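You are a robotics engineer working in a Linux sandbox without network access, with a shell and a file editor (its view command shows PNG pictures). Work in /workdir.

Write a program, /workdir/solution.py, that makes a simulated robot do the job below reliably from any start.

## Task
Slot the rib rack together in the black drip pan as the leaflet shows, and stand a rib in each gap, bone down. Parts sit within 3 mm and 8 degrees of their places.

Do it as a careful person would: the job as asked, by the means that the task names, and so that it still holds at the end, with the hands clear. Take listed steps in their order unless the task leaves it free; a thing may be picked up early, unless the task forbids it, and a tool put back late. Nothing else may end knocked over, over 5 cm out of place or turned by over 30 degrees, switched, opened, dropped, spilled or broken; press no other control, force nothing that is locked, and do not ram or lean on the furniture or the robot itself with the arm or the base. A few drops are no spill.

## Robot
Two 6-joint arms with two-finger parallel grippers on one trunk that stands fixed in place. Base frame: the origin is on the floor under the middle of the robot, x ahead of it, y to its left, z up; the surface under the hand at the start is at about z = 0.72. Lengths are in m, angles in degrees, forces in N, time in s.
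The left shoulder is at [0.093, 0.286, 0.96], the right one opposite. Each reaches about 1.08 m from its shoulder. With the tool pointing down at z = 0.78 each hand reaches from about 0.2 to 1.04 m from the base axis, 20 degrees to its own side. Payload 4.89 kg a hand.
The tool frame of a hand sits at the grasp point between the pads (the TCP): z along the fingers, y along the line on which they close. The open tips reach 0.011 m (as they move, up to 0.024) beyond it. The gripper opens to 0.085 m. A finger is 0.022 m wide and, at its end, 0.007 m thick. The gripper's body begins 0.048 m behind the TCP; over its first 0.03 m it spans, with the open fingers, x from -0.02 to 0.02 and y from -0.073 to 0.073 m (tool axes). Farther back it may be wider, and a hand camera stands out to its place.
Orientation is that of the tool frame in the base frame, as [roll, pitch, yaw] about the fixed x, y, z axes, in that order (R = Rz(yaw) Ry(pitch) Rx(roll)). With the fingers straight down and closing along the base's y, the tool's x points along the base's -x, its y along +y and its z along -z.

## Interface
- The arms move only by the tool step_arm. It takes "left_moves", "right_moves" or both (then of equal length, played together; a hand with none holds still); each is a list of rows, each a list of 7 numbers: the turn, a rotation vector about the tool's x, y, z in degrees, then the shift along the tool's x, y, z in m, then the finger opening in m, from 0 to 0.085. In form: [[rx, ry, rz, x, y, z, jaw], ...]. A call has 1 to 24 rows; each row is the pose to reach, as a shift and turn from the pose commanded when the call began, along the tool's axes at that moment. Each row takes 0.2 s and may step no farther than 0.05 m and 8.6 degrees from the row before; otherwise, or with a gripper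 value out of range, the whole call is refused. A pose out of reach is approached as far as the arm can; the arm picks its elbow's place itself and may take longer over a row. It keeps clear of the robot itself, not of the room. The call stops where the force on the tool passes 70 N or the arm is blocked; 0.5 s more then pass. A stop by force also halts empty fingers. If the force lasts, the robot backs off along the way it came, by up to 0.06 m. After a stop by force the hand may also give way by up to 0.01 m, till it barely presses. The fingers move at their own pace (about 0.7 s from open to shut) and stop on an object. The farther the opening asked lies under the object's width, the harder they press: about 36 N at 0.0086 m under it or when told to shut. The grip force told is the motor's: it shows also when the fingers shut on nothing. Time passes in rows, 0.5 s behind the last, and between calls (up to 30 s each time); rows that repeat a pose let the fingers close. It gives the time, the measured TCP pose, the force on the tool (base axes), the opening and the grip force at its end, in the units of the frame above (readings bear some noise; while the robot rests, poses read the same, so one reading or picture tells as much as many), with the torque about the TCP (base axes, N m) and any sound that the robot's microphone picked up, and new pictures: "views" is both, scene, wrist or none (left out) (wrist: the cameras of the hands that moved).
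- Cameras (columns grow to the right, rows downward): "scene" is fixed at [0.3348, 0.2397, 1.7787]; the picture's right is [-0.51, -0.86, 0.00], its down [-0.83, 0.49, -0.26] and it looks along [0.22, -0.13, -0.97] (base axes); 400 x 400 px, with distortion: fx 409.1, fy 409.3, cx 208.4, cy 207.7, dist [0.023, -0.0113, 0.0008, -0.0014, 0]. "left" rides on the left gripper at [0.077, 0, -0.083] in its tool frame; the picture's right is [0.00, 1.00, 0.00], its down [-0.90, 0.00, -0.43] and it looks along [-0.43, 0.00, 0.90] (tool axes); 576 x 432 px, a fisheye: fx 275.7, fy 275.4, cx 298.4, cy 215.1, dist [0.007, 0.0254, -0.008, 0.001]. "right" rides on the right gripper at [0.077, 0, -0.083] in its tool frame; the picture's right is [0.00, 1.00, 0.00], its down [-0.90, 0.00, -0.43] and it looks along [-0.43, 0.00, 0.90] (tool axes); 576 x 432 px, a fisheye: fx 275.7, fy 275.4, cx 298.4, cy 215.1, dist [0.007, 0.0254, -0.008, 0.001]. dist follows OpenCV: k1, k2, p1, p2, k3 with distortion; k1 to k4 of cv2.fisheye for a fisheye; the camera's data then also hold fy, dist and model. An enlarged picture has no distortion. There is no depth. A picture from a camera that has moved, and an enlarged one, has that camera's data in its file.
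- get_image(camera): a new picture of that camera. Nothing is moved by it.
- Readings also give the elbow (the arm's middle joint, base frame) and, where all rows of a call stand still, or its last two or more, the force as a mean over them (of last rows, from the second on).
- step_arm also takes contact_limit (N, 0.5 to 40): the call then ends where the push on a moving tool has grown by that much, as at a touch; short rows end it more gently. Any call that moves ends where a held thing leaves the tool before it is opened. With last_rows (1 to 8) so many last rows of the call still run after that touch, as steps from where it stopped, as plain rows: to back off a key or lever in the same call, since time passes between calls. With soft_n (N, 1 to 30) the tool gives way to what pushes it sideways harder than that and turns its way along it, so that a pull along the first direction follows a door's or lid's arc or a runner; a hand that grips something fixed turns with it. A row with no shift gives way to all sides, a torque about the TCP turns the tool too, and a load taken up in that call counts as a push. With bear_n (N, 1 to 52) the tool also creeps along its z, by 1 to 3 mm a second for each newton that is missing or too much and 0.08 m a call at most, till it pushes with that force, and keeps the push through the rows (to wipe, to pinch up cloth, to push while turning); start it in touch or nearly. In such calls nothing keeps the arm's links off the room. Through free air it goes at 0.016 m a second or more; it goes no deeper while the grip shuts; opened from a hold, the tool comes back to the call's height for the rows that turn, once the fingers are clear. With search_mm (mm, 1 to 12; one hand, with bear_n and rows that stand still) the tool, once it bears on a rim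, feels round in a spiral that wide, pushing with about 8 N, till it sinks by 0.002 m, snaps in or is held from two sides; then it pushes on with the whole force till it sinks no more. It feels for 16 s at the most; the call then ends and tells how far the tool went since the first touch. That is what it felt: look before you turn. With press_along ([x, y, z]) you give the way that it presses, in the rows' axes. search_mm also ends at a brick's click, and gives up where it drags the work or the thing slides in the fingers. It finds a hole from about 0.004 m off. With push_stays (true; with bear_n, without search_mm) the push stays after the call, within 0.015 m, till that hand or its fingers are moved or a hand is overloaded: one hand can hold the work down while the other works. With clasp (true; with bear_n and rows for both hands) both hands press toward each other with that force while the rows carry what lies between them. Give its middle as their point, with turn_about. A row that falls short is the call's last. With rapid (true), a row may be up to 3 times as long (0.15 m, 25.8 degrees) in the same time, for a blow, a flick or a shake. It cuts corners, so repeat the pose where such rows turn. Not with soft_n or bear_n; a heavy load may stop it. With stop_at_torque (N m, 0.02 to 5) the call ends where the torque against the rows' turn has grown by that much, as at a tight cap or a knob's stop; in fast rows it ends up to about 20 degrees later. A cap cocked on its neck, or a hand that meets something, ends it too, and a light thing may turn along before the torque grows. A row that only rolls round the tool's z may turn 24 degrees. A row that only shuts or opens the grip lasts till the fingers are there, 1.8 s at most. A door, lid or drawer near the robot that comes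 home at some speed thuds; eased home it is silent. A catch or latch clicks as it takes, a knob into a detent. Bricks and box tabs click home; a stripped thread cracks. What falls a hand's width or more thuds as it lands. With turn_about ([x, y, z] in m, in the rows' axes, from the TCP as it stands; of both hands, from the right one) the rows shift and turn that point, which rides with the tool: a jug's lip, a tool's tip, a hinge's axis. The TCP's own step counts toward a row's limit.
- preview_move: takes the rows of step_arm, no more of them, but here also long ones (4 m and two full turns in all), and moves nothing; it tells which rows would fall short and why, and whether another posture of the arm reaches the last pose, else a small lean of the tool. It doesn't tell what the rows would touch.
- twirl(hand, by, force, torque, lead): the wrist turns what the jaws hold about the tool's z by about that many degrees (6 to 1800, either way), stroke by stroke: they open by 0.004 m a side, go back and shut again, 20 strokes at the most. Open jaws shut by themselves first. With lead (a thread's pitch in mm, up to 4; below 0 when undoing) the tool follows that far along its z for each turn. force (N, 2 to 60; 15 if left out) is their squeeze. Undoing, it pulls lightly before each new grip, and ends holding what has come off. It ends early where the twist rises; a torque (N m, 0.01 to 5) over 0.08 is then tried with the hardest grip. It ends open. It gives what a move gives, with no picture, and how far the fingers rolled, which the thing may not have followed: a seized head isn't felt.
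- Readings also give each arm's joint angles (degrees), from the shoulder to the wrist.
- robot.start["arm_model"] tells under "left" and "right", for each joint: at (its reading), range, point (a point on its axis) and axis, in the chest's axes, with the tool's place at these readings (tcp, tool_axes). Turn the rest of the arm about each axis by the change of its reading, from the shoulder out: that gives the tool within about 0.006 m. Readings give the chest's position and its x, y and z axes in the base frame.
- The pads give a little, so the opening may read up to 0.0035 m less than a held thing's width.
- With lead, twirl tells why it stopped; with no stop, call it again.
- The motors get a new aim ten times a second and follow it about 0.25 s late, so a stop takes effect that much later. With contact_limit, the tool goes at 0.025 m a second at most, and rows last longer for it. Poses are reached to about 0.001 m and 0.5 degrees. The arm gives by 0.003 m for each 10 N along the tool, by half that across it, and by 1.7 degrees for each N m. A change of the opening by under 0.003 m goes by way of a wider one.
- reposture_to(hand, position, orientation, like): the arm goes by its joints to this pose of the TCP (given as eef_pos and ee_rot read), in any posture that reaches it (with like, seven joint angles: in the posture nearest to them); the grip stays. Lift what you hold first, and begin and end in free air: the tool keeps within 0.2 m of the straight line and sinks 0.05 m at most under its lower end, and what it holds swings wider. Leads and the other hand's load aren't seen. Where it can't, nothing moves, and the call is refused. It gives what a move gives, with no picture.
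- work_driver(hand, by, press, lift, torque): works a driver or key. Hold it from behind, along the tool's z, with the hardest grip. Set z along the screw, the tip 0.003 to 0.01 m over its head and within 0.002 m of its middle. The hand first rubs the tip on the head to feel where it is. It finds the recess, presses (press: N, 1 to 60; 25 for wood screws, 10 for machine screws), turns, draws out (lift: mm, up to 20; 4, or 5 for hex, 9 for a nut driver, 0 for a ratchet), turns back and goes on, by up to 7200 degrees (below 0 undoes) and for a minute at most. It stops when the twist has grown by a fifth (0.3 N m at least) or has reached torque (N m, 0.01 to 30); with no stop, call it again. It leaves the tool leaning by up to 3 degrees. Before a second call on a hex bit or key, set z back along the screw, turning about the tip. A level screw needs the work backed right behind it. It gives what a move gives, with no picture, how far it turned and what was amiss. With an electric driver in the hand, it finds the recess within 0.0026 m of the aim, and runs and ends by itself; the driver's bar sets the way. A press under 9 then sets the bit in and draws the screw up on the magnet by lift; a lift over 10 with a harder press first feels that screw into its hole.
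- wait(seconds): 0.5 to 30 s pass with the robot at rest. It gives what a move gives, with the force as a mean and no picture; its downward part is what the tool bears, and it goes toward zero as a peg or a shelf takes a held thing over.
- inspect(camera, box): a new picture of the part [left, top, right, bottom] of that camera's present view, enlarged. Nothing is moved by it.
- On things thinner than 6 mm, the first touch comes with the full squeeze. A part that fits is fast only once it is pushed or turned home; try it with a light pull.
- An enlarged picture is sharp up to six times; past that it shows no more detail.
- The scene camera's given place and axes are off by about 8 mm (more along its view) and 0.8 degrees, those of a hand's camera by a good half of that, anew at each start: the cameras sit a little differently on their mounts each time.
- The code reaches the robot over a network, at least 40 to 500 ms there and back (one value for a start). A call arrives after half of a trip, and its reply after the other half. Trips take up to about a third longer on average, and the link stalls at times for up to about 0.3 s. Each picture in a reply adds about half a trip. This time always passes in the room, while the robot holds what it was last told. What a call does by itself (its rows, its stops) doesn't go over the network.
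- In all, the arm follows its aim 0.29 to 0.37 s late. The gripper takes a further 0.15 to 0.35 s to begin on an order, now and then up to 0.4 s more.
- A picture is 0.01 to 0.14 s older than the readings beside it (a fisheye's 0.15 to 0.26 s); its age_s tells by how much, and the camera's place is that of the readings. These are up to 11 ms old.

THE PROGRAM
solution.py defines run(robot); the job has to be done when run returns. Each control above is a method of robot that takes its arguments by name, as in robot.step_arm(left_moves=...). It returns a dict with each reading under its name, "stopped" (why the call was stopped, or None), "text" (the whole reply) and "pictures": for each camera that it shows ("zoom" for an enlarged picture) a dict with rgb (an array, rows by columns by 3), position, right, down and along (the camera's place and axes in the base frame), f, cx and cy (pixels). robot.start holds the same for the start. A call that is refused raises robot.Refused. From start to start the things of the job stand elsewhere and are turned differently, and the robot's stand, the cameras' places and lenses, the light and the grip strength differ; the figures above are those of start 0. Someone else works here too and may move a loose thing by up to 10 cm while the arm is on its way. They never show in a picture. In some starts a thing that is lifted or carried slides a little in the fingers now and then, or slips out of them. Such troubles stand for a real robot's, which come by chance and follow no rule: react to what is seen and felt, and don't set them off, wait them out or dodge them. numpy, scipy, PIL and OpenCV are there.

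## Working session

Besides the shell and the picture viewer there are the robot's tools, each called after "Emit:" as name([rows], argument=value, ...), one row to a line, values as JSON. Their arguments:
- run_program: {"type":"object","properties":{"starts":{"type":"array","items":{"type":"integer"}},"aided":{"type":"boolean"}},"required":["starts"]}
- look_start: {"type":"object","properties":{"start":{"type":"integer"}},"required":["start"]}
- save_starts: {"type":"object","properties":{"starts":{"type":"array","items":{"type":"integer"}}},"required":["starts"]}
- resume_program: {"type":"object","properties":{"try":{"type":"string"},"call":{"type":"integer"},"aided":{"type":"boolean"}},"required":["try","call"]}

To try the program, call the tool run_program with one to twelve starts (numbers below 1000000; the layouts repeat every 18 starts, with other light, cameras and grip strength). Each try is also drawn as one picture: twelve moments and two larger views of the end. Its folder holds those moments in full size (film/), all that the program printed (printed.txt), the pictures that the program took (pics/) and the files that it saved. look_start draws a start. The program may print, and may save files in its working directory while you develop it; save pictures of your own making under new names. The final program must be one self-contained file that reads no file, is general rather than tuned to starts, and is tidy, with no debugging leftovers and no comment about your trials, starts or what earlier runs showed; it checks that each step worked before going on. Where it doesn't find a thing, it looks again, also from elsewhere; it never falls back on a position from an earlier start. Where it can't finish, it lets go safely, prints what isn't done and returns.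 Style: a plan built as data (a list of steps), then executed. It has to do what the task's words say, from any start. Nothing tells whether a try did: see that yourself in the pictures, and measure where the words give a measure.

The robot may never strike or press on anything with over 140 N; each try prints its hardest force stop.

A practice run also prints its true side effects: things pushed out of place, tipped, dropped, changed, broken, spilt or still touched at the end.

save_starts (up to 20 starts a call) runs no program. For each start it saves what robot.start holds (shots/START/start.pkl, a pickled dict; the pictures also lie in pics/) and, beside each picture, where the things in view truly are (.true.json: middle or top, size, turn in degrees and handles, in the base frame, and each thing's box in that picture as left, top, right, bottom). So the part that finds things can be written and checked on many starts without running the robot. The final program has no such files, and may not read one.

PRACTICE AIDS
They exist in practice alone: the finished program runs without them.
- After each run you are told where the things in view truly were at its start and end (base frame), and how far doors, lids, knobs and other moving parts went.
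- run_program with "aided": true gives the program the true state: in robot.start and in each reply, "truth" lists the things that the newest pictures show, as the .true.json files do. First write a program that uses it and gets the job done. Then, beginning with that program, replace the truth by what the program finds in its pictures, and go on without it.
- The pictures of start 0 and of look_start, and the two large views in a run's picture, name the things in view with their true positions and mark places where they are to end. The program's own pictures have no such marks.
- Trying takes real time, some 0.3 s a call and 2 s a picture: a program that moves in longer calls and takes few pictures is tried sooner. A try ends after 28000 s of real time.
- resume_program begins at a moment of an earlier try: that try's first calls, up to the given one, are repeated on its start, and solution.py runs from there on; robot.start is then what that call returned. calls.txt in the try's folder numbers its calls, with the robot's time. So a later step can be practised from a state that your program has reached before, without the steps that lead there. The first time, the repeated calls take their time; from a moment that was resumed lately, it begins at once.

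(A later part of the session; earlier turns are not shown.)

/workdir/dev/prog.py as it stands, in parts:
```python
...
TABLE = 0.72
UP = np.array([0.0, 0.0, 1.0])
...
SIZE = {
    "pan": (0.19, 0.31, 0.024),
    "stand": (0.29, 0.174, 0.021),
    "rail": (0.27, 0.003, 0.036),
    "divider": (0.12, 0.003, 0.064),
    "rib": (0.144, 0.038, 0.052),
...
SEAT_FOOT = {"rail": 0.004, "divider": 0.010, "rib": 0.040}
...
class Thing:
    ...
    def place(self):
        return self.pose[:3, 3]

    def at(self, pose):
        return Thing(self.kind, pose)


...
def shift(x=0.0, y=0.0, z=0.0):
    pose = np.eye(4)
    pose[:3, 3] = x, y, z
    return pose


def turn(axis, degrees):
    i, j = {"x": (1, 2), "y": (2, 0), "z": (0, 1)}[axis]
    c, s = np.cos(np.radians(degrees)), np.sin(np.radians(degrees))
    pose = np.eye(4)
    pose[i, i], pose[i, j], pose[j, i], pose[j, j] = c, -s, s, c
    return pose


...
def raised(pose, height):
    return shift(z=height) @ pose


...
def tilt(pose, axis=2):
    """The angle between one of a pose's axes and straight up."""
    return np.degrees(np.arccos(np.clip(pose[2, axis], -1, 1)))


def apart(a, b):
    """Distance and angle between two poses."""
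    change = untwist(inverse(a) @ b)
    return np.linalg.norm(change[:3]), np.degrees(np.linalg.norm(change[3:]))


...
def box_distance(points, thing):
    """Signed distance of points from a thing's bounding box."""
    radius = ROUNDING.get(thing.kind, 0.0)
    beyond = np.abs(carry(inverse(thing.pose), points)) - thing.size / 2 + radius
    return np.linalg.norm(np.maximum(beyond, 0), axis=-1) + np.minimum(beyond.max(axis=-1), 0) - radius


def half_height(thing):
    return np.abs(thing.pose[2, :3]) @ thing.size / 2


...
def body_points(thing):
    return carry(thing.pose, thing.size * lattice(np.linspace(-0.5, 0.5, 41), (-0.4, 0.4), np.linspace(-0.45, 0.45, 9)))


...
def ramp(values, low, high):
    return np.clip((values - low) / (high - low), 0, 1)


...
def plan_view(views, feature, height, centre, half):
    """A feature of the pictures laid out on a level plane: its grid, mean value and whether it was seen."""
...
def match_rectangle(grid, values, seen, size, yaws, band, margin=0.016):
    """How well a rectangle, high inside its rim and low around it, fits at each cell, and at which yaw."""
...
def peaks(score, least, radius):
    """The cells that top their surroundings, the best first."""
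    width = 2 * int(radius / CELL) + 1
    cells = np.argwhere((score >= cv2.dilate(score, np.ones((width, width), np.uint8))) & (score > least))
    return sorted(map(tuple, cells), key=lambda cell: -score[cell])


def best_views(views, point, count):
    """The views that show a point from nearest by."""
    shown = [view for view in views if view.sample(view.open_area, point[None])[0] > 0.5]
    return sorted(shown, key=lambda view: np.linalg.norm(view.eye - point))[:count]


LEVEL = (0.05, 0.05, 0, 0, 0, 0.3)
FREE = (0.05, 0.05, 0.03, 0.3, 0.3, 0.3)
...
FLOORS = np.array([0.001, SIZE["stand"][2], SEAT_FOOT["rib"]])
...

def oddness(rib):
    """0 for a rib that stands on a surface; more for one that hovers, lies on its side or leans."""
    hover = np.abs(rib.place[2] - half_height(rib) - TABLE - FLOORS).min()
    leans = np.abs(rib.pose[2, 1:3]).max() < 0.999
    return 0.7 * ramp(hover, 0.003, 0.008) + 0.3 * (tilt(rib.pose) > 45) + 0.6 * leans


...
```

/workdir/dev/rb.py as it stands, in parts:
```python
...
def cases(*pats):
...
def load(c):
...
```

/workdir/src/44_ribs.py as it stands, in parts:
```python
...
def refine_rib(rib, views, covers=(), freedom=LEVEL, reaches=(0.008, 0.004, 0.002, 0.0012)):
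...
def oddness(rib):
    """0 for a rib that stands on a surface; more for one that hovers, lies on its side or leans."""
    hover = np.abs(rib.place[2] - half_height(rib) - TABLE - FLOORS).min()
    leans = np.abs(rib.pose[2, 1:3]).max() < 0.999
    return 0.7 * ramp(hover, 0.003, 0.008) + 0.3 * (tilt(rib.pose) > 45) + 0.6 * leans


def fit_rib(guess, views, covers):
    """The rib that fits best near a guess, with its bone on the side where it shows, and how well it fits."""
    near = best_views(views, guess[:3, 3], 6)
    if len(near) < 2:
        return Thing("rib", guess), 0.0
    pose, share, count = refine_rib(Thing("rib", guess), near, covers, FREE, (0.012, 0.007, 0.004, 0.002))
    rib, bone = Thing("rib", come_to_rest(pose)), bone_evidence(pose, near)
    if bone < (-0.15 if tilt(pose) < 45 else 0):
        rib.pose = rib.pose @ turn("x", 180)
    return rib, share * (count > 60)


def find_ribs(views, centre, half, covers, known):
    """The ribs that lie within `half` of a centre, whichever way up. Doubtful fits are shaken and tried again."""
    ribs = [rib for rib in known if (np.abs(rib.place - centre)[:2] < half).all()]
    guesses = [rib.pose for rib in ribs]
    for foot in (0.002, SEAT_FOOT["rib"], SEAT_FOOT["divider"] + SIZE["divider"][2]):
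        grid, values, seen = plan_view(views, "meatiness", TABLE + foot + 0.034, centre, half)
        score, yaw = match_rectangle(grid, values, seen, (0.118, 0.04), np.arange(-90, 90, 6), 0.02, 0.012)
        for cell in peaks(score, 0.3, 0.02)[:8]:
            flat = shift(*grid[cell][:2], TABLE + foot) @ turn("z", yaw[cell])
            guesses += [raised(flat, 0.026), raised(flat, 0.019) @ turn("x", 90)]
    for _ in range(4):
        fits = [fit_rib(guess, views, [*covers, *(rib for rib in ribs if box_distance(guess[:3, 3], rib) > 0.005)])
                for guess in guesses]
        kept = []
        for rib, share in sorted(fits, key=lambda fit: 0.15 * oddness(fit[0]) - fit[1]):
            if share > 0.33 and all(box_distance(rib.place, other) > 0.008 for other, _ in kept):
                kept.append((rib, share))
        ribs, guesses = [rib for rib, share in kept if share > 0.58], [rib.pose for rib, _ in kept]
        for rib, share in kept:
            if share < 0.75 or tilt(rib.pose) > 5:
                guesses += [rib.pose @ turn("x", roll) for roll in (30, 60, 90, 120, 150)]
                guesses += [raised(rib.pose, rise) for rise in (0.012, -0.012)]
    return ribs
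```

```bash
cd /workdir; cat src/30_arm.py; cat dev/off3.py; cat dev/ds.py; ls runs | tail -25
```

```text
# ---------------------------------------------------------------- arms

PARKED = {"left": shift(0.36, 0.38, 1.05) @ downward(), "right": shift(0.42, -0.55, 1.05) @ downward()}
FINGER_TIP = 0.024
CAMERA = np.array([0.077, 0.0, -0.083])


def tip_reach(opening):
    """How far the finger tips stand out beyond the TCP at this opening."""
    return FINGER_TIP - 0.057 * (1 - np.sqrt(1 - ((opening / 2 - 0.005) / 0.057) ** 2))


@cache
def hand_points(opening, sink=0.0):
    """Points on the fingers, knuckles, body and camera, in the tool frame; all but the tips lower by `sink`."""
    tip, half = tip_reach(opening), opening / 2
    across = (-0.011, -0.0055, 0.0, 0.0055, 0.011)
    one_side = np.vstack([
        lattice(across, half + np.array([0.001, 0.0035, 0.0065]), [tip]),
        lattice(across, half + np.array([0.0065, 0.013]), tip - np.array([0.0065, 0.015, 0.025])),
        lattice(np.linspace(-0.019, 0.019, 5), half + np.array([0.012, 0.019, 0.026, 0.032]), [tip - 0.046]),
        lattice((-0.02, 0.0, 0.02), (0.02, 0.04, 0.06, min(0.073, 0.062 + half / 3)), (-0.05, -0.075)),
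    ])
    camera = CAMERA + lattice((-0.02, 0.0, 0.02), (-0.018, 0.0, 0.018), (-0.02, 0.02))
    flange = lattice((-0.03, 0.03), (-0.03, 0.03), (-0.11, -0.15))
    return np.minimum(np.vstack([one_side, one_side * [1, -1, 1], camera, flange]) + (0, 0, sink), (1, 1, tip))


def gripper_pieces(opening):
    """Convex pieces that together cover what a hand's camera sees of its gripper."""
    tip, half = tip_reach(opening), opening / 2
    finger = lattice((-0.012, 0.012), half + np.array([-0.001, 0.008]), (tip + 0.001, tip - 0.04))
    back = lattice((-0.012, 0.012), half + np.array([0.0, 0.014]), (tip - 0.007, tip - 0.04))
    knuckle = lattice((-0.018, 0.018), half + np.array([-0.002, 0.032]), (tip - 0.042, tip - 0.055))
    links = lattice((-0.02, 0.02), (0.008, 0.07), (-0.07, -0.09))
    side = [np.vstack([finger, back]), np.vstack([back[1::2], knuckle]), np.vstack([knuckle, links])]
    return side + [piece * [1, -1, 1] for piece in side] + [lattice((0, 0.036), (-0.04, 0, 0.04), (-0.069, -0.09))]


class Hand:
    """One arm with its gripper and camera. `aim` is the pose that it was last told."""

    STRETCH = 0.803

    def __init__(self, robot, side):
        self.robot, self.side = robot, side
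        self.outward = 1 if side == "left" else -1
        model = robot.start["arm_model"][side]
        self.base = np.array(model["point"][0]) + robot.start["chest position"]
        self.reply = robot.start
        self.aim, self.readings = self.measured, 1
        self.jaw = min(self.width, 0.085)
        self.mount = np.eye(4)
        self.load = self.held = None

    @property
    def measured(self):
        pose = shift(*self.reply[self.side + "_eef_pos"])
        pose[:3, :3] = Rotation.from_euler("xyz", self.reply[self.side + "_ee_rot"], degrees=True).as_matrix()
        return pose

    @property
    def width(self):
        return self.reply[self.side + "_width"]

    @property
    def force(self):
        return np.array(self.reply[self.side + "_force"])

    @property
    def parked(self):
        return apart(self.aim, PARKED[self.side])[0] < 0.02

    def span(self, thing):
        """How wide a thing is between the pads."""
        return thing.size[np.abs(self.held[:3, 1]).argmax()]

    def holds(self, thing):
        return abs(self.width - self.span(thing)) < (0.0018 if self.span(thing) < 0.01 else 0.007)

    def limb(self, tool):
        """Elbow, first wrist joint and sideways axis of the arm, and how far it is stretched."""
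        wrist = tool[:3, 3] - 0.242 * tool[:3, 2]
        x, y, _ = wrist - self.base
        angle = np.arctan2(y, x) + self.outward * np.arcsin(min(1.0, 0.134 / np.hypot(x, y)))
        side = np.array([-np.sin(angle), np.cos(angle), 0.0])
        joint = wrist - 0.1 * unit(np.cross(tool[:3, 2], side)) + 0.134 * self.outward * side
        stretch = np.linalg.norm(joint - self.base)
        line = (joint - self.base) / stretch
        along = (0.425 ** 2 - 0.392 ** 2 + stretch ** 2) / (2 * stretch)
        rise = np.sqrt(max(0.425 ** 2 - along ** 2, 0.0))
        elbow = self.base + along * line + rise * unit(UP - line[2] * line)
        return elbow, joint, self.outward * side, stretch

    def reaches(self, tool):
        return self.limb(tool)[3] < self.STRETCH

    def play(self, poses, **options):
        """Runs through poses, one a row. Returns why the arm stopped, or None."""
        for first in range(0, len(poses), 24):
            part, back = poses[first:first + 24], inverse(self.aim)
            changes = [untwist(back @ pose) for pose in part]
            rows = [[*map(float, np.degrees(c[3:])), *map(float, c[:3]), float(self.jaw)] for c in changes]
            self.reply = self.robot.step_arm(**{self.side + "_moves": rows}, **options)
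            stopped = self.reply["stopped"] or ("out of reach" if "out of reach" in self.reply["text"] else None)
            if stopped:
                on_line = "row's line" in stopped
                self.aim = nearest_on([self.aim] + part, self.measured) if on_line else self.measured
                self.readings = 1 if on_line else 0
                return stopped
            # The aim is not told after a stop, so it is averaged from the readings that follow.
            self.readings = min(self.readings + 1, 8)
            error = untwist(inverse(part[-1]) @ self.measured)
            loaded = np.linalg.norm(self.force) > 4.5
            self.aim = part[-1] @ twist(error * (0 if loaded else 1 / self.readings))
        return None

    def move(self, *goals, step=0.04, settle=0, **options):
        """Moves through the goals in straight lines, then rests for `settle` rows."""
        poses, last = [], self.aim
        for goal in goals:
            distance, angle = apart(last, goal)
            angle = max(angle, abs(heading(goal) - heading(last)))
            count = int(np.ceil(max(distance / step, angle / 6.5, 1)))
            poses += [between(last, goal, k / count) for k in range(1, count + 1)]
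            last = goal
        return self.play(poses + [last] * settle, **options)

    def trimmed(self, goal):
        """What to aim at so that the tool comes to a goal nearby, given how far it is off its aim now."""
        return goal @ inverse(self.measured) @ self.aim

    def bear_down(self, width):
        """Bears down lightly; with a width (mm), it also feels round in a spiral till the held part sinks."""
        down = [float(part) for part in -self.aim[2, :3]]
        search = dict(search_mm=width) if width else {}
        self.play([self.aim] * (2 if width else 10), bear_n=8, press_along=down, **search)
        self.aim, self.readings = self.measured, 0

    def set_jaw(self, opening):
        self.jaw = opening
        return self.play([self.aim])

    def view(self, reply, name):
        return View(self, reply["pictures"][name], self.measured, self.width)

    def look(self):
        return self.view(self.robot.get_image(camera=self.side), self.side)
from offline import *
def solve(a):
    i,case=a; j=job(i); rng=np.random.default_rng(i); j.rack=[s for s in PLAN if s.action=='fit_plate']; j.stock=[]
    if j.stand is None: j.stand=[t for t in stands()[i] if t.kind=='stand'][0]
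    if len(j.ribs)<4: return '-'
    j.ribs.sort(key=lambda r:r.place[0]); k=3 if case=='far' else rng.integers(0,4)
    for r,s in zip(j.ribs[:k],gaps()): j.free_spots.append(r.pose); r.pose=j.seat(s)
    r=j.ribs[k]; st=gaps()[k]; out=[]
    if case=='upside': r.pose=r.pose@turn('x',180)
    if case=='upside gap': j.free_spots.append(r.pose); r.pose=j.seat(st)@turn('x',180)
    if case=='side gap': j.free_spots.append(r.pose); r.pose=raised(j.seat(st),-0.007)@turn('x',90)
    if case=='lean gap': j.free_spots.append(r.pose); r.pose=raised(j.seat(st),0.022)@shift(y=0.008)@turn('x',35)
    if case=='across': j.free_spots.append(r.pose); r.pose=j.pan.pose@shift(0,-0.05,0.088)@turn('z',70); k=0
    def take(t,g): out.append(f"{g.hand.side[0]}{g.cost:.0f}"); return g.hand
    def set_down(h,p): r.pose=shift(*p[:2,3],TABLE+0.021)@levelled(p)@shift(*-p[:3,3]*0)@np.eye(4) if 0 else (levelled(p)@shift(z=TABLE+0.021-p[2,3])@turn('x',90*np.sign(p[2,1])) if tilt(p)>90 else p)
    def shove(u): out.append('p' if u.cost<30 else 'P'); r.pose=moved(r.pose,u.stroke-0.01*unit(u.stroke)); return r.place
    j.take,j.set_down,j.shove=take,set_down,shove
    for _ in range(4):
        j.next_rib(st); g=j.plan_grip(r,j.seat(st))
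        if g: return ''.join(out)+f"{g.hand.side[0]}{'>' if g.then else ''}{g.cost:.0f}"
        j.rearrange(r,st)
    return ''.join(out)+'X'
if __name__=='__main__':
    from multiprocessing import Pool
    with Pool(2) as p:
        for case in sys.argv[1:] or ('far','upside','upside gap','side gap','lean gap','across'):
            t0=time.time(); print(case,':',*p.map(solve,[(i,case) for i in range(18)],1),f'{time.time()-t0:.0f}s',flush=True)
import sys,os,json,glob,pickle,importlib,time
sys.path.insert(0,'/workdir/dev')
import subprocess
parts=[open(f).read().rstrip('\n') for f in sorted(glob.glob('/workdir/src/[0-9]*.py'))]
open('/workdir/dev/prog.py','w').write('\n\n\n'.join(parts)+'\n')
from prog import *
import prog
from PIL import Image
np.set_printoptions(suppress=True,precision=2,linewidth=200)
K={'long slotted rail':'rail','divider plate':'divider','rubbed beef rib':'rib','black drip pan':'pan','grooved plate stand':'stand'}
class H:
    def __init__(s,side): s.side=side; s.mount=np.eye(4); s.load=None
def things(T):
    out=[]
    for t in T:
        if t['name'] not in K: continue
        k=K[t['name']]; x=Thing(k,shift(*t['centre'])@turn('z',(t['yaw']+(90 if k in('pan','stand') else 0)+90)%180-90)); x.tilt=t['tilt']; out.append(x)
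    return out
class Run:
    def __init__(s,name,cal=True):
        s.dir=glob.glob(f'/workdir/runs/{name}')[0] if not name.startswith('/') else name; s.name=os.path.basename(s.dir)
        s.log=pickle.load(open(s.dir+'/log.pkl','rb')); s.hands={k:H(k) for k in('left','right')}; s.items=[]; last=None
        for e in s.log:
            if 'note' in e: continue
            if 'left_eef_pos' in e: last=e
            for p in e['pics']:
                side=p if p!='zoom' else e['kw']['camera']
                if side in s.hands: s.items.append((e,last,p,side))
        s.files={}
        for p in('left','right','zoom'):
            fs=sorted(glob.glob(f'{s.dir}/pics/*_{p}.png'),key=lambda f:int(os.path.basename(f).split('_')[0])); its=[i for i in s.items if i[2]==p]
            if len(fs)!=len(its): print('count',s.name,p,len(fs),len(its))
            for f,i in zip(fs,its): s.files[i[0]['call'],p]=f[:-4]
        s.items=[i for i in s.items if (i[0]['call'],i[2]) in s.files]
        f=s.dir+'/mount.pkl'
        if cal and os.path.exists(f):
            for k,m in pickle.load(open(f,'rb')).items(): s.hands[k].mount=m
    def view(s,item):
        e,last,p,side=item; f=s.files[e['call'],p]
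        d=json.load(open(f+'.json')); d['rgb']=np.array(Image.open(f+'.png').convert('RGB'))
        T=shift(*last[side+'_eef_pos']); T[:3,:3]=Rotation.from_euler('xyz',last[side+'_ee_rot'],degrees=True).as_matrix()
        v=View(s.hands[side],d,T,last[side+'_width']); v.call=e['call']; v.truth=things(e['truth']); v.stack=e['stack']; v.run=s
        v.get=lambda k:[t for t in v.truth if t.kind==k]
        return v
    def views(s,*words,no=()): return [s.view(i) for i in s.items if all(w in i[0]['stack'] for w in words) and not any(w in i[0]['stack'] for w in no)]
    def start(s): return [s.view(i) for i in s.items if i[0]['call']==0]
    def at(s,c): return [s.view(i) for i in s.items if i[0]['call']==c][0]
def runs(*pats,**k): return [Run(d,**k) for p in (pats or ('013_*','014_*')) for d in sorted(glob.glob('/workdir/runs/'+p)) if os.path.exists(d+'/log.pkl')]
def sheet(ims,cols,f='/tmp/m1.png'):
    ims=[np.dstack([i]*3) if i.ndim==2 else i for i in ims]; h=max(i.shape[0] for i in ims); w=max(i.shape[1] for i in ims)
    W=np.zeros((h*((len(ims)+cols-1)//cols),w*cols,3),np.uint8)
    for k,i in enumerate(ims): W[(k//cols)*h:(k//cols)*h+i.shape[0],(k%cols)*w:(k%cols)*w+i.shape[1]]=np.clip(i,0,255)
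    Image.fromarray(W).save(f)
def shot(i):
    from reach import truth
    st=pickle.load(open(f'/workdir/shots/{i}/start.pkl','rb')); out=[]
    for side in('left','right'):
        T=shift(*st[side+'_eef_pos']); T[:3,:3]=Rotation.from_euler('xyz',st[side+'_ee_rot'],degrees=True).as_matrix()
        v=View(H(side),st['pictures'][side],T,0.085); v.truth=things([t for t in truth(i) if 'centre' in t]); v.get=lambda k,v=v:[t for t in v.truth if t.kind==k]; out.append(v)
    return out
def crop(v,pose,half=0.095,n=420,lines=(),img=None):
    c=pose[:3,3]; z=unit(c-v.eye); x=unit(pose[:3,0]-z*(z@pose[:3,0])); y=np.cross(z,x); g=np.linspace(-half,half,n)
    W=c+g[None,:,None]*x+g[:,None,None]*y
    im=np.ascontiguousarray(np.clip(v.sample(v.rgb if img is None else img,W),0,255).astype(np.uint8))
    if im.ndim==2: im=np.dstack([im]*3)
    for P,col in lines:
        r=P-v.eye; r=r/(r@z)[:,None]*np.linalg.norm(c-v.eye)+v.eye-c
        for a,b in zip(r@x,r@y): cv2.circle(im,(int(round((a+half)/2/half*(n-1))),int(round((b+half)/2/half*(n-1)))),1,col,-1)
    return im
021_start128
021_start132
021_start136
021_start137
021_start142
022_start142
023_start132
023_start142
023_start20
023_start31
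023_start48
023_start5
023_start50
023_start76
023_start80
024_start148
024_start150
024_start151
024_start153
024_start155
024_start157
024_start166
024_start168
024_start171
024_start173
```

```bash
cd /workdir; cat src/41_fitting.py dev/spy.py dev/slip.py dev/randplate.py dev/randrib.py dev/brief.py dev/offline.py
```

```text
# ---------------------------------------------------------------- finding shapes in pictures

CELL = 0.004


def plan_view(views, feature, height, centre, half):
    """A feature of the pictures laid out on a level plane: its grid, mean value and whether it was seen."""
    xs, ys = (c + np.arange(-h, h + CELL / 2, CELL) for c, h in zip(centre[:2], half))
    grid = np.stack([*np.meshgrid(xs, ys, indexing="ij"), np.full((len(xs), len(ys)), height)], axis=-1)
    total, weight = np.zeros(grid.shape[:2]), np.zeros(grid.shape[:2])
    for view in views:
        steepness = np.maximum(unit(view.eye - grid)[..., 2], 0)
        share = view.sample(view.open_area, grid) * steepness ** 4
        total += share * view.sample(getattr(view, feature), grid)
        weight += share
    return grid, (total / np.maximum(weight, 1e-6)).astype(np.float32), weight > 0.02


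def match_rectangle(grid, values, seen, size, yaws, band, margin=0.016):
    """How well a rectangle, high inside its rim and low around it, fits at each cell, and at which yaw."""
    radius = int(np.hypot(*size[:2]) / 2 / CELL + margin / CELL) + 1
    cells = CELL * lattice(range(-radius, radius + 1), range(-radius, radius + 1), [0])
    signed = ((values - 0.5) * seen).astype(np.float32)
    scores = []
    for yaw in yaws:
        beyond = (np.abs(carry(turn("z", -yaw), cells))[:, :2] - np.array(size[:2]) / 2).max(axis=1)
        inner, outer = (beyond < 0) & (beyond > -band), (beyond > 0.002) & (beyond < margin)
        kernel = (inner / inner.sum() - outer / outer.sum()).reshape(2 * radius + 1, -1)
        scores.append(cv2.filter2D(signed, -1, kernel.astype(np.float32), borderType=cv2.BORDER_CONSTANT))
    return np.max(scores, axis=0), np.asarray(yaws)[np.argmax(scores, axis=0)]


def along_lines(starts, ends, spacing):
    """Points on straight lines, and the direction of the line at each."""
    points, directions = [np.zeros((0, 3))], [np.zeros((0, 3))]
    lengths = np.linalg.norm(np.subtract(ends, starts), axis=-1)
    marks = np.r_[0, np.cumsum(lengths)]
    for start, end, length, passed in zip(starts, ends, lengths, marks):
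        places = np.arange((spacing / 2 - passed) % spacing, length, spacing)
        direction = unit(np.subtract(end, start))
        points.append(start + places[:, None] * direction)
        directions.append(np.tile(direction, (len(places), 1)))
    return np.vstack(points), np.vstack(directions)


def silhouette(view, pose, corners, spacing):
    """The outline of a convex body as this view shows it, running so that its outside is on the left."""
    rays = unit(corners - carry(inverse(pose), view.eye))
    along = unit(rays.mean(axis=0))
    right = unit(np.cross(along, np.eye(3)[np.argmin(np.abs(along))]))
    flat = np.column_stack([rays @ right, rays @ np.cross(along, right)]) / np.maximum(rays @ along, 0.02)[:, None]
    ring = corners[cv2.convexHull(flat.astype(np.float32), returnPoints=False)[:, 0]]
    return along_lines(ring, np.roll(ring, -1, axis=0), spacing)


def hidden(view, points, things):
    """Which points lie behind one of the things, as seen from this view."""
    covered = np.zeros(len(points), bool)
    for thing in things:
        back = inverse(thing.pose)
        eye = carry(back, view.eye)
        ray = carry(back, points) - eye
        ray[np.abs(ray) < 1e-9] = 1e-9
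        near, far = np.sort([(sign * (thing.size / 2 + 0.002) - eye) / ray for sign in (-1, 1)], axis=0)
        covered |= (near.max(axis=1) < np.minimum(far.min(axis=1), 1)) & (far.min(axis=1) > 0)
    return covered


def fit_outline(thing, views, lines, response, freedom, reaches, covers=()):
    """Moves a thing's model onto the edges in the pictures.

    lines(view, pose) gives points and directions in the thing's frame; response(view, pixels, scale)
    rates each step of the pixel rows that cross them; freedom gives how far each of the three shifts
    and turns of the levelled thing may be in doubt (0 holds it fast). Returns the pose, the share of
    the points in view that lie on an edge, and their number.
    """
    pose = start = levelled(thing.pose)
    attitude, free = inverse(start) @ thing.pose, np.flatnonzero(freedom)
    doubt = np.asarray(freedom, float)[free]
    for reach in reaches:
        slopes, offsets, weights = [], [], []
        for view in views:
            points, directions = (carry(attitude, part) for part in lines(view, pose @ attitude))
            world = carry(pose, points)
            pixels = view.project(world)
            tangent = unit(view.project(carry(pose, points + 1e-4 * directions)) - pixels)
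            normal = tangent[:, ::-1] * [1, -1]
            slope = np.stack([((view.project(carry(pose @ twist(1e-4 * np.eye(6)[k]), points)) - pixels)
                               * normal).sum(axis=1) / 1e-4 for k in free], axis=1)
            scale = view.focal[0] / np.linalg.norm(world - view.eye, axis=1)
            limit = np.maximum(reach * scale, 2.0)
            steps = np.arange(-np.ceil(limit.max(initial=2)) - 8, np.ceil(limit.max(initial=2)) + 8.1, 0.5)
            rows = pixels[:, None] + steps[:, None] * normal[:, None]
            rating = response(view, rows, scale) * (np.abs(steps) <= limit[:, None])
            rating *= (1 - 0.4 * (steps / limit[:, None]) ** 2) * pixel_values(view.open_area, rows)
            best = np.clip(rating.argmax(axis=1), 1, len(steps) - 2)
            before, peak, after = (rating[np.arange(len(best)), best + k] for k in (-1, 0, 1))
            offset = steps[best] + 0.25 * np.clip((after - before) / np.maximum(2 * peak - before - after, 1e-6), -1, 1)
            shown = (pixel_values(view.open_area, pixels) > 0.5) & ~hidden(view, world, covers)
            slopes.append(slope[shown] / scale[shown, None])
            offsets.append(offset[shown] / scale[shown])
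            weights.append(np.clip(peak, 0, 1)[shown] * np.minimum(scale[shown] / 1500, 1) ** 2)
        slope, offset, weight = np.vstack(slopes), np.concatenate(offsets), np.concatenate(weights)
        if len(offset) < 8:
            return thing.pose, 0.0, 0
        drift, change = untwist(inverse(start) @ pose)[free], np.zeros(len(free))
        for width in reach * np.array([1, 0.6, 0.35, 0.25, 0.25]):
            trust = weight / (1 + ((offset - slope @ change) / width) ** 2) ** 2 / 0.002 ** 2
            change = np.linalg.solve(slope.T @ (slope * trust[:, None]) + np.diag(doubt ** -2.0),
                                     slope.T @ (offset * trust) - drift / doubt ** 2)
        pose = pose @ twist(np.eye(6)[free].T @ change)
    agree = (np.abs(offset - slope @ change) < 0.6 * reach) & (weight > 0.25 * np.percentile(weight, 75)) & (weight > 0)
    return pose @ attitude, agree.mean(), int(agree.sum())


def step_across(values, gap=2):
    """The rise of the values across each step of their rows."""
    padded = np.pad(values, [(0, 0), (gap, gap)] + [(0, 0)] * (values.ndim - 2), mode="edge")
    return padded[:, 2 * gap:] - padded[:, :-2 * gap]


def rounded_ring(length, width, radius, height):
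    """The corners of a level rectangle with round corners."""
    angles = np.radians(np.linspace(0, 90, 5))
    quarter = np.column_stack([length / 2 - radius * (1 - np.cos(angles)), width / 2 - radius * (1 - np.sin(angles)),
                               np.full(5, height)])
    return np.vstack([quarter * [a, b, 1] for a in (1, -1) for b in (1, -1)])


def peaks(score, least, radius):
    """The cells that top their surroundings, the best first."""
    width = 2 * int(radius / CELL) + 1
    cells = np.argwhere((score >= cv2.dilate(score, np.ones((width, width), np.uint8))) & (score > least))
    return sorted(map(tuple, cells), key=lambda cell: -score[cell])


def best_views(views, point, count):
    """The views that show a point from nearest by."""
    shown = [view for view in views if view.sample(view.open_area, point[None])[0] > 0.5]
    return sorted(shown, key=lambda view: np.linalg.norm(view.eye - point))[:count]


LEVEL = (0.05, 0.05, 0, 0, 0, 0.3)
FREE = (0.05, 0.05, 0.03, 0.3, 0.3, 0.3)
# ---- dev only: logging proxy
import pickle as _pk, sys as _sys, traceback as _tb
_K={'long slotted rail':'rail','divider plate':'divider','rubbed beef rib':'rib','black drip pan':'pan','grooved plate stand':'stand'}
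class _Spy:
    log=[]; truth=[]; clock=0; n=0
    def __init__(s,r): s._r=r; s.start=r.start; s.Refused=r.Refused; s._keep('start',{},r.start)
    def _keep(s,name,kw,o):
        _Spy.clock=o.get('clock',_Spy.clock); _Spy.truth=[t for t in o.get('truth',[]) if t['name'] in _K]
        f=_sys._getframe(2); st=[]
        while f is not None and len(st)<14: st.append(f.f_code.co_name); f=f.f_back
        d={k:v for k,v in o.items() if k not in('pictures','truth','arm_model','text')}
        d.update(call=_Spy.n,name=name,stack=st,truth=[{k:v for k,v in t.items() if k!='box'} for t in _Spy.truth],pics=list(o.get('pictures',{})),kw={k:(v if 'moves' not in k else (len(v),v[-1])) for k,v in kw.items()})
        d['notes']=[l for l in o.get('text','').split('\n') if any(w in l for w in('leant','sound','left the','short','reach','heard'))]
        if 'bear_n' in kw: d['text']=o.get('text','')
        _Spy.log.append(d); _Spy.n+=1
    def __getattr__(s,name):
        def call(**kw):
            o=getattr(s._r,name)(**kw); s._keep(name,kw,o); return o
        return call
def _note(*a): _Spy.log.append(dict(note=a,clock=_Spy.clock,call=_Spy.n-1))
def _watch(owner,name,show):
    f=getattr(owner,name) if owner else globals()[name]
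    def g(*a,**k):
        try: r=f(*a,**k)
        except Exception as e: _note(name,'raised',repr(e)); raise
        _note(name,*show(r,*a)); return r
    if owner: setattr(owner,name,g)
    else: globals()[name]=g
_run=run
def run(robot):
    try: _run(_Spy(robot))
    except Exception: _note('crash',_tb.format_exc()); print(_tb.format_exc()[-200:])
    finally: _pk.dump(_Spy.log,open('log.pkl','wb'))
_watch(Handler,'lower',lambda r,s,h,st:(st.name,r.copy(),h.measured[:3,3]-r[:3,3]))
_watch(Handler,'work_in',lambda r,s,h,g,w:(w,r))
_watch(Handler,'feel_height',lambda r,s,h,st:(st.name,r))
_watch(Handler,'take',lambda r,s,t,g:(t.kind,g.hand.side,r and r.side,t.pose.copy(),g.cost,g.local.copy()))
_watch(Handler,'shove',lambda r,s,p:(p.thing.pose.copy(),p.hand.side,p.stroke,p.cost))
_watch(Handler,'close_on',lambda r,s,t,g:(t.kind,g.hand.side,r,g.hand.width,g.hand.force,g.hand.held))
_watch(Handler,'hand_over',lambda r,s,h,g:(h.side,g.goal.copy()))
_watch(Watcher,'gather',lambda r,s,k,p:(k,s.missing(k),len(s.strays)))
_watch(None,'find_fallen',lambda r,*a:(r and r.pose.copy(),r and round(tilt(r.pose))))
_watch(Handler,'set_down',lambda r,s,h,p:(p.copy(),))
_watch(Watcher,'confirm',lambda r,s,t,v:(t.kind,r,t.pose.copy()))
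_watch(Watcher,'locate_pan',lambda r,s,*a:(s.pan.pose.copy(),))
_watch(Watcher,'check_pan',lambda r,s,*a:(s.pan.pose.copy(),))
_watch(Watcher,'locate_plates',lambda r,s,*a:(s.stand.pose.copy(),''.join(p.kind[0] for p in s.stock)))
_watch(Watcher,'locate_ribs',lambda r,s,*a:(len(s.ribs),[(*np.round(x.place,3).tolist(),round(tilt(x.pose))) for x in s.ribs]))
_watch(Watcher,'survey',lambda r,s,*a:(len(s.ribs),s.leaflet and s.leaflet.pose.copy()))
_watch(None,'calibrate',lambda r,v:(len(r),_pk.dump({x.hand.side:x.hand.mount for x in v},open('mount.pkl','wb'))))
# ---- dev only: lets go of chosen parts at a random moment of their way
class _Slip:
    kinds={}; plan={}; picks=0; left=None
_play=Hand.play
def _slipping(self,poses,**o):
    if self.load is None or _Slip.left is None or o: return _play(self,poses,**o)
    if _Slip.left>=len(poses): _Slip.left-=len(poses); return _play(self,poses,**o)
    n,_Slip.left=_Slip.left,None; back=inverse(self.aim); part=poses[:min(n+4,24)]; n=min(n,len(part)-1)
    rows=[[*map(float,np.degrees(c[3:])),*map(float,c[:3]),float(self.jaw if k<n else min(self.width+0.012,0.085))] for k,c in enumerate(untwist(back@p) for p in part)]
    self.reply=self.robot.step_arm(**{self.side+'_moves':rows})
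    self.reply=self.robot.step_arm(**{self.side+'_moves':[[0,0,0,0,0,0,float(self.jaw)]]})
    self.aim,self.readings=self.measured,0; _note('SLIP',self.load.kind,self.aim.copy())
    return 'the held thing left the tool'
Hand.play=_slipping
_lift=Handler.lift
def _arming(self,thing,grip):
    k=_Slip.kinds[thing.kind]=_Slip.kinds.get(thing.kind,-1)+1; _Slip.left=_Slip.plan.get(_Slip.picks,_Slip.plan.get((thing.kind,k))); _Slip.picks+=1
    return _lift(self,thing,grip)
Handler.lift=_arming
# ---- dev only: two plate slips a run, no ribs
_run0=_run
def _run(robot):
    rng=np.random.default_rng(int(np.asarray(robot.start['pictures']['scene']['rgb']).sum()))
    _Slip.plan={('rail',int(rng.integers(0,2))):int(rng.integers(6,22)),('divider',int(rng.integers(0,5))):int(rng.integers(6,16))}
    PLAN[:]=[s for s in PLAN if s.action in('survey','fit_plate','withdraw')]
    _note('plan',_Slip.plan); _run0(robot)
# ---- dev only: two rib slips a run
_run0=_run
def _run(robot):
    rng=np.random.default_rng(int(np.asarray(robot.start['pictures']['scene']['rgb']).sum()))
    _Slip.plan={('rib',int(rng.integers(0,2))):int(rng.integers(11,21)),('rib',int(rng.integers(3,5))):int(rng.integers(7,20))}
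    _note('plan',_Slip.plan); _run0(robot)
from lg import *
import os
for pat in sys.argv[1:]:
  for d in sorted(glob.glob('/workdir/runs/'+pat)):
    if not os.path.exists(d+'/log.pkl'): continue
    out=[]
    for e in pickle.load(open(d+'/log.pkl','rb')):
        if 'note' not in e:
            if e.get('stopped') and 'as much as' not in e['stopped'] and 'bear_n' not in e['kw']: out.append(f"!!{e['call']}:{e['stopped'][:30]}")
            continue
        n=e['note']; k=n[0]
        if len(n)>1 and isinstance(n[1],str) and n[1]=='raised': out.append(f"{k}:{n[2][:8]}@{e['call']}")
        elif k=='take': out.append(n[1][0:2]+(n[3] or 'NO')[0].upper()+('' if n[3] else f"@{e['call']}"))
        elif k=='SLIP': out.append(f"SLIP-{n[1]}@{e['call']}")
        elif k=='feel_height' and (n[2] is None or abs(n[2])>0.001): out.append(f"h={n[2] and round(n[2]*1000,1)}@{e['call']}")
        elif k=='work_in' and n[2]>0.0025: out.append(f"w{n[2]*1000:.0f}")
        elif k in('shove','hand_over','set_down'): out.append(f"{k}@{e['call']}")
        elif k=='gather': out.append(f"g({n[2]},{n[3]})")
        elif k=='find_fallen': out.append(f"ff={n[2]}")
        elif k=='locate_ribs': out.append(f"lr{n[1]}"+''.join(f"/{x[3]}" for x in n[2] if x[3]>10))
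        elif k=='crash': out.append('CRASH '+n[1][-100:])
    print(os.path.basename(d),*out)
from ds import *
from reach import truth
class R: pass
_ST={}
def stands():
    if not _ST:
        for d in sorted(glob.glob('/workdir/runs/01[4-9]_*')):
            if not os.path.exists(d+'/log.pkl'): continue
            n=int(d.split('start')[1])%18
            for e in pickle.load(open(d+'/log.pkl','rb')):
                T=things(e.get('truth',[]))
                if n not in _ST and sum(t.kind in('rail','divider') for t in T)==7 and any(t.kind=='stand' for t in T): _ST[n]=T
    return _ST
def job(i):
    r=R(); r.start=pickle.load(open(f'/workdir/shots/{i}/start.pkl','rb')); j=Job(r)
    T=things([t for t in truth(i) if 'centre' in t]); g=lambda k:[t for t in T if t.kind==k]
    j.pan=(g('pan') or [find_pan(j.first_views)[0]])[0]; j.stand=(g('stand') or [None])[0]; j.ribs=g('rib'); j.shrub=j.pan.place[:2]+SHRUB_CORNER
    j.leaflet=Thing('leaflet',shift(j.pan.place[0]+0.24,j.pan.place[1],TABLE)@turn('z',90)@turn('x',20)@shift(0,-0.04,0.14))
    j.stock=g('rail')+g('divider')
    if j.stand is not None and len(j.stock)<7:
        j.stock=[Thing('rail',j.stand.pose@shift(0,y,0.0155)) for y in(-0.07,-0.035)]+[Thing('divider',j.stand.pose@shift(x,y,0.0295)) for x,y in((-.076,0),(.076,0),(-.076,.035),(.076,.035),(-.076,.07))]
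    return j
def regular(i):
    j=job(i); out=[]; t0=time.time()
    if j.stand is None: return f'{i} no stand'
    for st in PLAN:
        if st.action!='fit_plate': continue
        for _ in range(2):
            P=j.plates_for(st); g=None
            for p in P:
                g=j.plan_grip(p,j.seat(st))
                if g: break
            if g: out.append(f"{g.hand.side[0]}{g.cost:.1f}"); j.forget(p); j.rack.append(st); break
            u=j.plan_push(P[0],j.seat(st))
            if not u: out.append('NOPUSH'); break
            out.append(f"[{u.hand.side[0]} {np.linalg.norm(u.stroke)*1000:.0f} t{180-tilt(u.tool):.0f} h{heading(u.tool):.0f} {u.cost:.1f}]"); P[0].pose=moved(P[0].pose,u.stroke-0.01*unit(u.stroke))
    loose=list(j.ribs); out.append('|')
    for st in gaps():
        gs=[(j.plan_grip(r,j.seat(st)),r) for r in loose]
        if not gs: break
        g,r=min(gs,key=lambda x:x[0].cost if x[0] else 99); loose.remove(r)
        out.append(f"{g.hand.side[0]}{g.cost:.1f}" if g else 'none'+str(r.place[:2])); r.pose=j.seat(st)
    return ' '.join([str(i),str(j.pan.place[:2]),*out,f'{time.time()-t0:.0f}s'])
if __name__=='__main__':
    from multiprocessing import Pool
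    with Pool(2) as p:
        for l in p.imap(regular,range(18)): print(l)
```

```bash
cd /workdir; python3 - <<'EOF'
import re
p='src/44_ribs.py'; s=open(p).read()
old=s[s.index('def find_ribs('):]
new='''def rib_guesses(views, centre, half):
    """Poses of upright and lying ribs wherever a patch of meat shows: on the table, in the rack or on top of it."""
    guesses = []
    for foot in (0.002, SEAT_FOOT["rib"], SEAT_FOOT["divider"] + SIZE["divider"][2]):
        grid, values, seen = plan_view(views, "meatiness", TABLE + foot + 0.034, centre, half)
        score, yaw = match_rectangle(grid, values, seen, (0.118, 0.04), np.arange(-90, 90, 6), 0.02, 0.012)
        for cell in peaks(score, 0.3, 0.02)[:8]:
            flat = shift(*grid[cell][:2], TABLE + foot) @ turn("z", yaw[cell])
            guesses += [raised(flat, 0.026), raised(flat, 0.019) @ turn("x", 90)]
    return guesses


def clear_of(rib, others):
    return all(box_distance(rib.place, other) > 0.008 for other in others)


def lies_under(rib, others):
    return any((box_distance(body_points(rib) + 0.04 * UP, other) < 0).mean() > 0.2 for other in others)


def find_ribs(views, centre, half, covers, known):
    """The ribs that lie within `half` of a centre, whichever way up.

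    Doubtful fits are shaken and tried again. A known rib is favoured where it was, and stays if another hides it.
    """
    known = [rib for rib in known if (np.abs(rib.place - centre)[:2] < half).all()]
    ribs, guesses = [], [rib.pose for rib in known] + rib_guesses(views, centre, half)
    for _ in range(4):
        others = ribs + [rib for rib in known if clear_of(rib, ribs)]

        def around(pose):
            return [*covers, *(rib for rib in others if box_distance(pose[:3, 3], rib) > 0.005)]

        fits = [fit_rib(guess, views, around(guess)) for guess in guesses]
        for rib in known:
            pose, share, count = refine_rib(rib, best_views(views, rib.place, 6), around(rib.pose))
            fits += [(rib.at(pose), share + 0.1)] * (share > 0.6 and count > 60 and apart(pose, rib.pose)[0] < 0.005)
        kept = {}
        for rib, share in sorted(fits, key=lambda fit: 0.15 * oddness(fit[0]) - fit[1]):
            if share > 0.33 and clear_of(rib, kept):
                kept[rib] = share
        ribs, guesses = [rib for rib in kept if kept[rib] > 0.58], [rib.pose for rib in kept]
        for rib, share in kept.items():
            if share < 0.75 or tilt(rib.pose) > 5:
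                guesses += [rib.pose @ turn("x", roll) for roll in (30, 60, 90, 120, 150)]
                guesses += [raised(rib.pose, rise) for rise in (0.012, -0.012)]
    return ribs + [rib for rib in known if clear_of(rib, ribs) and lies_under(rib, ribs)]
'''
s=s.replace(old,new); open(p,'w').write(s)
EOF
cd dev; export OMP_NUM_THREADS=1 OPENBLAS_NUM_THREADS=1; time timeout 570 python3 rb.py '024_start148' '024_start173' '024_start155' '024_start168'
```

```text
multiprocessing.pool.RemoteTraceback: 
"""
Traceback (most recent call last):
  File "/workdir/dev/rb.py", line 26, in one
    F=find_ribs(vs,p,(0.2,0.2),[t for t in T if t.kind in('rail','divider')],[t for t in T if t.kind=='rib' and abs(t.place[2]-0.786)<0.002 and t.tilt<3]); out=[]; used=[]
  File "/workdir/dev/prog.py", line 939, in find_ribs
    fits += [(rib.at(pose), share + 0.1)] * (share > 0.6 and count > 60 and apart(pose, rib.pose)[0] < 0.005)
            ~~~~~~~~~~~~~~~~~~~~~~~~~~~~~~^~~~~~~~~~~~~~~~~~~~~~~~~~~~~~~~~~~~~~~~~~~~~~~~~~~~~~~~~~~~~~~~~~~
TypeError: can't multiply sequence by non-int of type 'numpy.bool'
"""

The above exception was the direct cause of the following exception:

Traceback (most recent call last):
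  File "/workdir/dev/rb.py", line 40, in <module>
    with Pool(2) as p: R=p.map(one,range(len(C)),2)
                         ~~~~~^^^^^^^^^^^^^^^^^^^^^
TypeError: can't multiply sequence by non-int of type 'numpy.bool'

real	0m41.068s
user	1m19.396s
sys	0m0.852s
```

```bash
cd /workdir; python3 - <<'EOF'
p='src/44_ribs.py'; s=open(p).read()
s=s.replace('''def fit_rib(guess, views, covers):''','''def fit_rib(guess, views, covers, freedom=FREE):''')
s=s.replace('''near, covers, FREE, (0.012''','''near, covers, freedom, (0.012''')
s=s.replace('''            pose, share, count = refine_rib(rib, best_views(views, rib.place, 6), around(rib.pose))
            fits += [(rib.at(pose), share + 0.1)] * (share > 0.6 and count > 60 and apart(pose, rib.pose)[0] < 0.005)
''','''            again, share = fit_rib(rib.pose, views, around(rib.pose), LEVEL)
            if share > 0.6 and tilt(rib.pose) < 5 and apart(again.pose, rib.pose)[0] < 0.005:
                fits.append((again, share + 0.1))
''')
open(p,'w').write(s)
EOF
cd dev; export OMP_NUM_THREADS=1 OPENBLAS_NUM_THREADS=1; time timeout 570 python3 rb.py '024_start148' '024_start173' '024_start155' '024_start168'
```

```text
BAD 024_start148 296 [753. -75. 831.] 90 0 [ 0.67 -7.18 -7.81] True
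BAD 024_start148 329 [753. -75. 831.] 90 0 [ 0.66 -5.51 -6.26] True
MISS 024_start148 349 [761.  28. 786.] 0
BAD 024_start148 355 [753. -75. 831.] 90 0 [-0.44 -5.31 -5.32] True
BAD 024_start148 361 [753. -75. 831.] 90 0 [ 0.17 -7.52 -8.55] True
BAD 024_start148 361 [760. -27. 786.] 0 0 [-0.99  2.55  5.43] True
BAD 024_start148 379 [753. -75. 831.] 90 0 [ 1.22 -7.43 -7.47] True
BAD 024_start148 413 [753. -75. 831.] 90 0 [ 0.1  -7.49 -8.25] True
BAD 024_start148 419 [753. -75. 831.] 90 0 [ 0.55 -6.89 -7.58] True
BAD 024_start148 463 [753. -75. 831.] 90 0 [ 0.27 -7.06 -7.82] True
BAD 024_start148 473 [753. -75. 831.] 90 0 [ 0.61 -5.42 -5.94] True
BAD 024_start148 499 [753. -75. 831.] 90 0 [ 0.13 -5.78 -6.64] True
MISS 024_start148 519 [761.  28. 786.] 0
BAD 024_start148 525 [753. -75. 831.] 90 0 [-0.   -5.62 -5.71] True
BAD 024_start148 531 [753. -75. 831.] 90 0 [ 0.43 -7.36 -8.18] True
BAD 024_start148 549 [753. -75. 831.] 90 0 [ 0.24 -7.1  -8.98] True
BAD 024_start148 571 [753. -75. 831.] 90 0 [ 0.35 -7.59 -8.13] True
BAD 024_start148 635 [753. -75. 831.] 90 0 [-0.63 -5.19 -4.96] True
BAD 024_start148 653 [753. -75. 831.] 90 0 [ 0.54 -5.74 -6.31] True
MISS 024_start148 665 [761.  28. 786.] 0
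BAD 024_start148 671 [753. -75. 831.] 90 0 [-0.73 -4.81 -4.84] True
BAD 024_start148 677 [753. -75. 831.] 90 0 [ 0.59 -7.44 -7.55] True
BAD 024_start148 677 [760. -27. 786.] 0 9 [-1.22  2.58  6.73] True
BAD 024_start148 695 [753. -75. 831.] 90 0 [ 1.26 -6.59 -6.54] True
BAD 024_start148 717 [753. -75. 831.] 90 0 [ 0.18 -7.21 -7.96] True
BAD 024_start148 777 [753. -75. 831.] 90 0 [ 0.62 -6.86 -7.6 ] True
MISS 024_start148 819 [761.  28. 786.] 0
93 cases 221 ok; rms [0.8  0.97 0.98] max [3.09 4.04 4.49] mean z 0.052620172069124616 t 2.6702448347563386
real	2m7.491s
user	4m9.937s
sys	0m1.254s
```

```bash
cd /workdir; python3 - <<'EOF'
p='src/44_ribs.py'; s=open(p).read()
old=s[s.index('def oddness('):s.index('def fit_rib(')]
new='''def oddness(rib, others):
    """0 for a rib that stands on something; more if it hovers, cuts into another part, lies on its side or leans."""
    points = np.vstack([np.zeros(3), *map(body_points, others)])
    cut, borne = (-box_distance(points + rise * UP, rib).min() for rise in (0, 0.007))
    hover = np.abs(rib.place[2] - half_height(rib) - TABLE - FLOORS).min() * (borne < 0)
    leans = np.abs(rib.pose[2, 1:3]).max() < 0.999
    return 0.7 * ramp(hover, 0.003, 0.008) + 1.5 * ramp(cut, 0.002, 0.008) + 0.3 * (tilt(rib.pose) > 45) + 0.6 * leans


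'''
s=s.replace(old,new)
s=s.replace("0.15 * oddness(fit[0]) - fit[1]","0.15 * oddness(fit[0], around(fit[0].pose)) - fit[1]")
open(p,'w').write(s)
EOF
grep -n oddness dev/*.py | grep -v prog.py; cd dev; export OMP_NUM_THREADS=1 OPENBLAS_NUM_THREADS=1; time timeout 570 python3 rb.py '024_start148' '024_start173' '024_start155' '024_start168'
```

```text
BAD 024_start148 329 [753. -75. 831.] 90 0 [ 0.66 -5.51 -6.26] True
MISS 024_start148 349 [761.  28. 786.] 0
BAD 024_start148 355 [753. -75. 831.] 90 0 [-0.44 -5.31 -5.32] True
BAD 024_start148 361 [753. -75. 831.] 90 0 [ 0.17 -7.52 -8.55] True
BAD 024_start148 361 [760. -27. 786.] 0 0 [-0.99  2.55  5.43] True
BAD 024_start148 379 [753. -75. 831.] 90 0 [ 1.22 -7.43 -7.47] True
BAD 024_start148 413 [753. -75. 831.] 90 0 [ 0.1  -7.49 -8.25] True
BAD 024_start148 413 [760. -27. 786.] 0 0 [-1.39  2.59  5.41] True
MISS 024_start148 451 [759. -84. 786.] 0
MISS 024_start148 451 [753. -75. 831.] 90
BAD 024_start148 473 [753. -75. 831.] 90 0 [ 0.61 -5.42 -5.94] True
BAD 024_start148 499 [753. -75. 831.] 90 0 [ 0.13 -5.78 -6.64] True
MISS 024_start148 519 [761.  28. 786.] 0
BAD 024_start148 525 [753. -75. 831.] 90 0 [-0.   -5.62 -5.71] True
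BAD 024_start148 531 [753. -75. 831.] 90 0 [ 0.45 -7.41 -7.84] True
BAD 024_start148 531 [760. -27. 786.] 0 0 [-0.81  2.73  5.16] True
BAD 024_start148 549 [753. -75. 831.] 90 0 [ 0.24 -7.1  -8.98] True
BAD 024_start148 571 [753. -75. 831.] 90 0 [ 0.35 -7.55 -8.48] True
BAD 024_start148 571 [760. -27. 786.] 0 0 [-1.27  2.62  5.24] True
BAD 024_start148 635 [753. -75. 831.] 90 0 [-0.63 -5.19 -4.96] True
BAD 024_start148 653 [753. -75. 831.] 90 0 [ 0.54 -5.74 -6.31] True
MISS 024_start148 665 [761.  28. 786.] 0
BAD 024_start148 671 [753. -75. 831.] 90 0 [-0.73 -4.81 -4.84] True
BAD 024_start148 677 [753. -75. 831.] 90 0 [ 0.59 -7.44 -7.55] True
BAD 024_start148 677 [760. -27. 786.] 0 9 [-1.22  2.58  6.73] True
BAD 024_start148 695 [753. -75. 831.] 90 0 [ 1.26 -6.59 -6.54] True
BAD 024_start148 717 [753. -75. 831.] 90 0 [ 0.19 -7.21 -8.02] True
BAD 024_start148 717 [760. -27. 786.] 0 8 [-1.35  2.77  6.3 ] True
MISS 024_start148 755 [759. -84. 786.] 0
MISS 024_start148 755 [753. -75. 831.] 90
BAD 024_start148 777 [753. -75. 831.] 90 0 [ 0.62 -6.86 -7.6 ] True
MISS 024_start148 819 [761.  28. 786.] 0
93 cases 216 ok; rms [0.79 0.92 0.88] max [3.09 4.04 3.97] mean z -0.022743654237343286 t 2.481069972438197
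real	1m59.409s
user	3m52.378s
sys	0m1.101s
```

```bash
cd /workdir; python3 - <<'EOF'
p='src/44_ribs.py'; s=open(p).read()
s=s.replace("if share < 0.75 or tilt(rib.pose) > 5:","if share < 0.75 or oddness(rib, around(rib.pose)) > 0.2:")
open(p,'w').write(s)
EOF
cd dev; export OMP_NUM_THREADS=1 OPENBLAS_NUM_THREADS=1; cat > e12.py <<'EOF'
from rb import *
import rb
C=cases('024_start148')
for c in C:
    if c[1][0][0]['call'] in (329,361,451,473):
        name,call,vs,p,T=load(c)
        cov=[t for t in T if t.kind in('rail','divider')]; kn=[t for t in T if t.kind=='rib' and abs(t.place[2]-0.786)<0.002 and t.tilt<3]
        top=[t for t in T if t.kind=='rib' and t.place[2]>0.82][0]
        print(call,len(vs),p,len(cov),len(kn))
        for roll in (0,90,-90):
          for dz in (0,-0.008):
            r,sh=fit_rib(raised(top.pose,dz)@turn('x',roll),vs,cov+kn); print('  ',roll,dz,r.place*1000,round(tilt(r.pose)),round(sh,2),round(oddness(r,cov+kn),2))
        print('  found',[(f.place*1000,round(tilt(f.pose))) for f in find_ribs(vs,p,(0.2,0.2),cov,kn)])
EOF
python3 e12.py
```

```text
329 5 [ 0.88 -0.06  0.76] 7 3
   0 0 [753.   -80.58 824.83] 0 0.8 1.5
   0 -0.008 [753.   -80.59 824.82] 0 0.8 1.5
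   90 0 [753.81 -75.47 830.23] 90 0.88 0.3
   90 -0.008 [753.81 -75.48 830.22] 90 0.88 0.3
   -90 0 [754.05 -75.54 830.26] 90 0.85 0.3
   -90 -0.008 [754.04 -75.54 830.25] 90 0.84 0.3
  found [(array([760.38, -26.45, 786.  ]), 0), (array([760.63,  29.05, 786.  ]), 0), (array([753.81, -75.48, 830.23]), 90), (array([759., -84., 786.]), 0)]
361 3 [ 0.76 -0.05  0.76] 7 3
   0 0 [751.91 -76.34 830.97] 0 0.75 0.61
   0 -0.008 [752.96 -83.02 825.19] 13 0.74 2.1
   90 0 [752.2  -77.12 827.82] 90 0.79 0.3
   90 -0.008 [752.48 -76.72 828.44] 90 0.8 0.3
   -90 0 [752.68 -76.57 828.69] 90 0.79 0.3
   -90 -0.008 [752.69 -76.63 828.63] 90 0.79 0.3
  found [(array([760.33,  28.09, 786.  ]), 0), (array([759.07, -24.48, 791.19]), 0), (array([752.14, -77.18, 827.74]), 90), (array([759., -84., 786.]), 0)]
451 3 [ 0.64 -0.11  0.76] 7 3
   0 0 [762.82 -74.72 833.93] 18 0.0 2.1
   0 -0.008 [754.89 -73.27 831.73] 12 0.56 2.1
   90 0 [752.21 -73.56 830.9 ] 90 0.8 0.3
   90 -0.008 [752.18 -73.54 830.85] 90 0.79 0.3
   -90 0 [751.84 -73.53 830.89] 90 0.78 0.3
   -90 -0.008 [752.15 -73.56 830.81] 90 0.78 0.3
  found [(array([761.28,  29.08, 787.22]), 0), (array([760.91, -26.4 , 786.  ]), 0)]
473 7 [ 0.76 -0.06  0.76] 7 3
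   0 0 [752.83 -80.45 825.06] 0 0.89 1.5
   0 -0.008 [752.83 -80.46 825.05] 0 0.88 1.5
   90 0 [753.43 -75.56 830.21] 90 0.96 0.3
   90 -0.008 [753.44 -75.56 830.21] 90 0.96 0.3
   -90 0 [753.19 -75.54 830.2 ] 90 0.93 0.3
   -90 -0.008 [753.19 -75.54 830.19] 90 0.93 0.3
  found [(array([760.34, -26.39, 786.  ]), 0), (array([760.65,  28.17, 786.  ]), 0), (array([753.42, -75.56, 830.21]), 90), (array([759., -84., 786.]), 0)]
```

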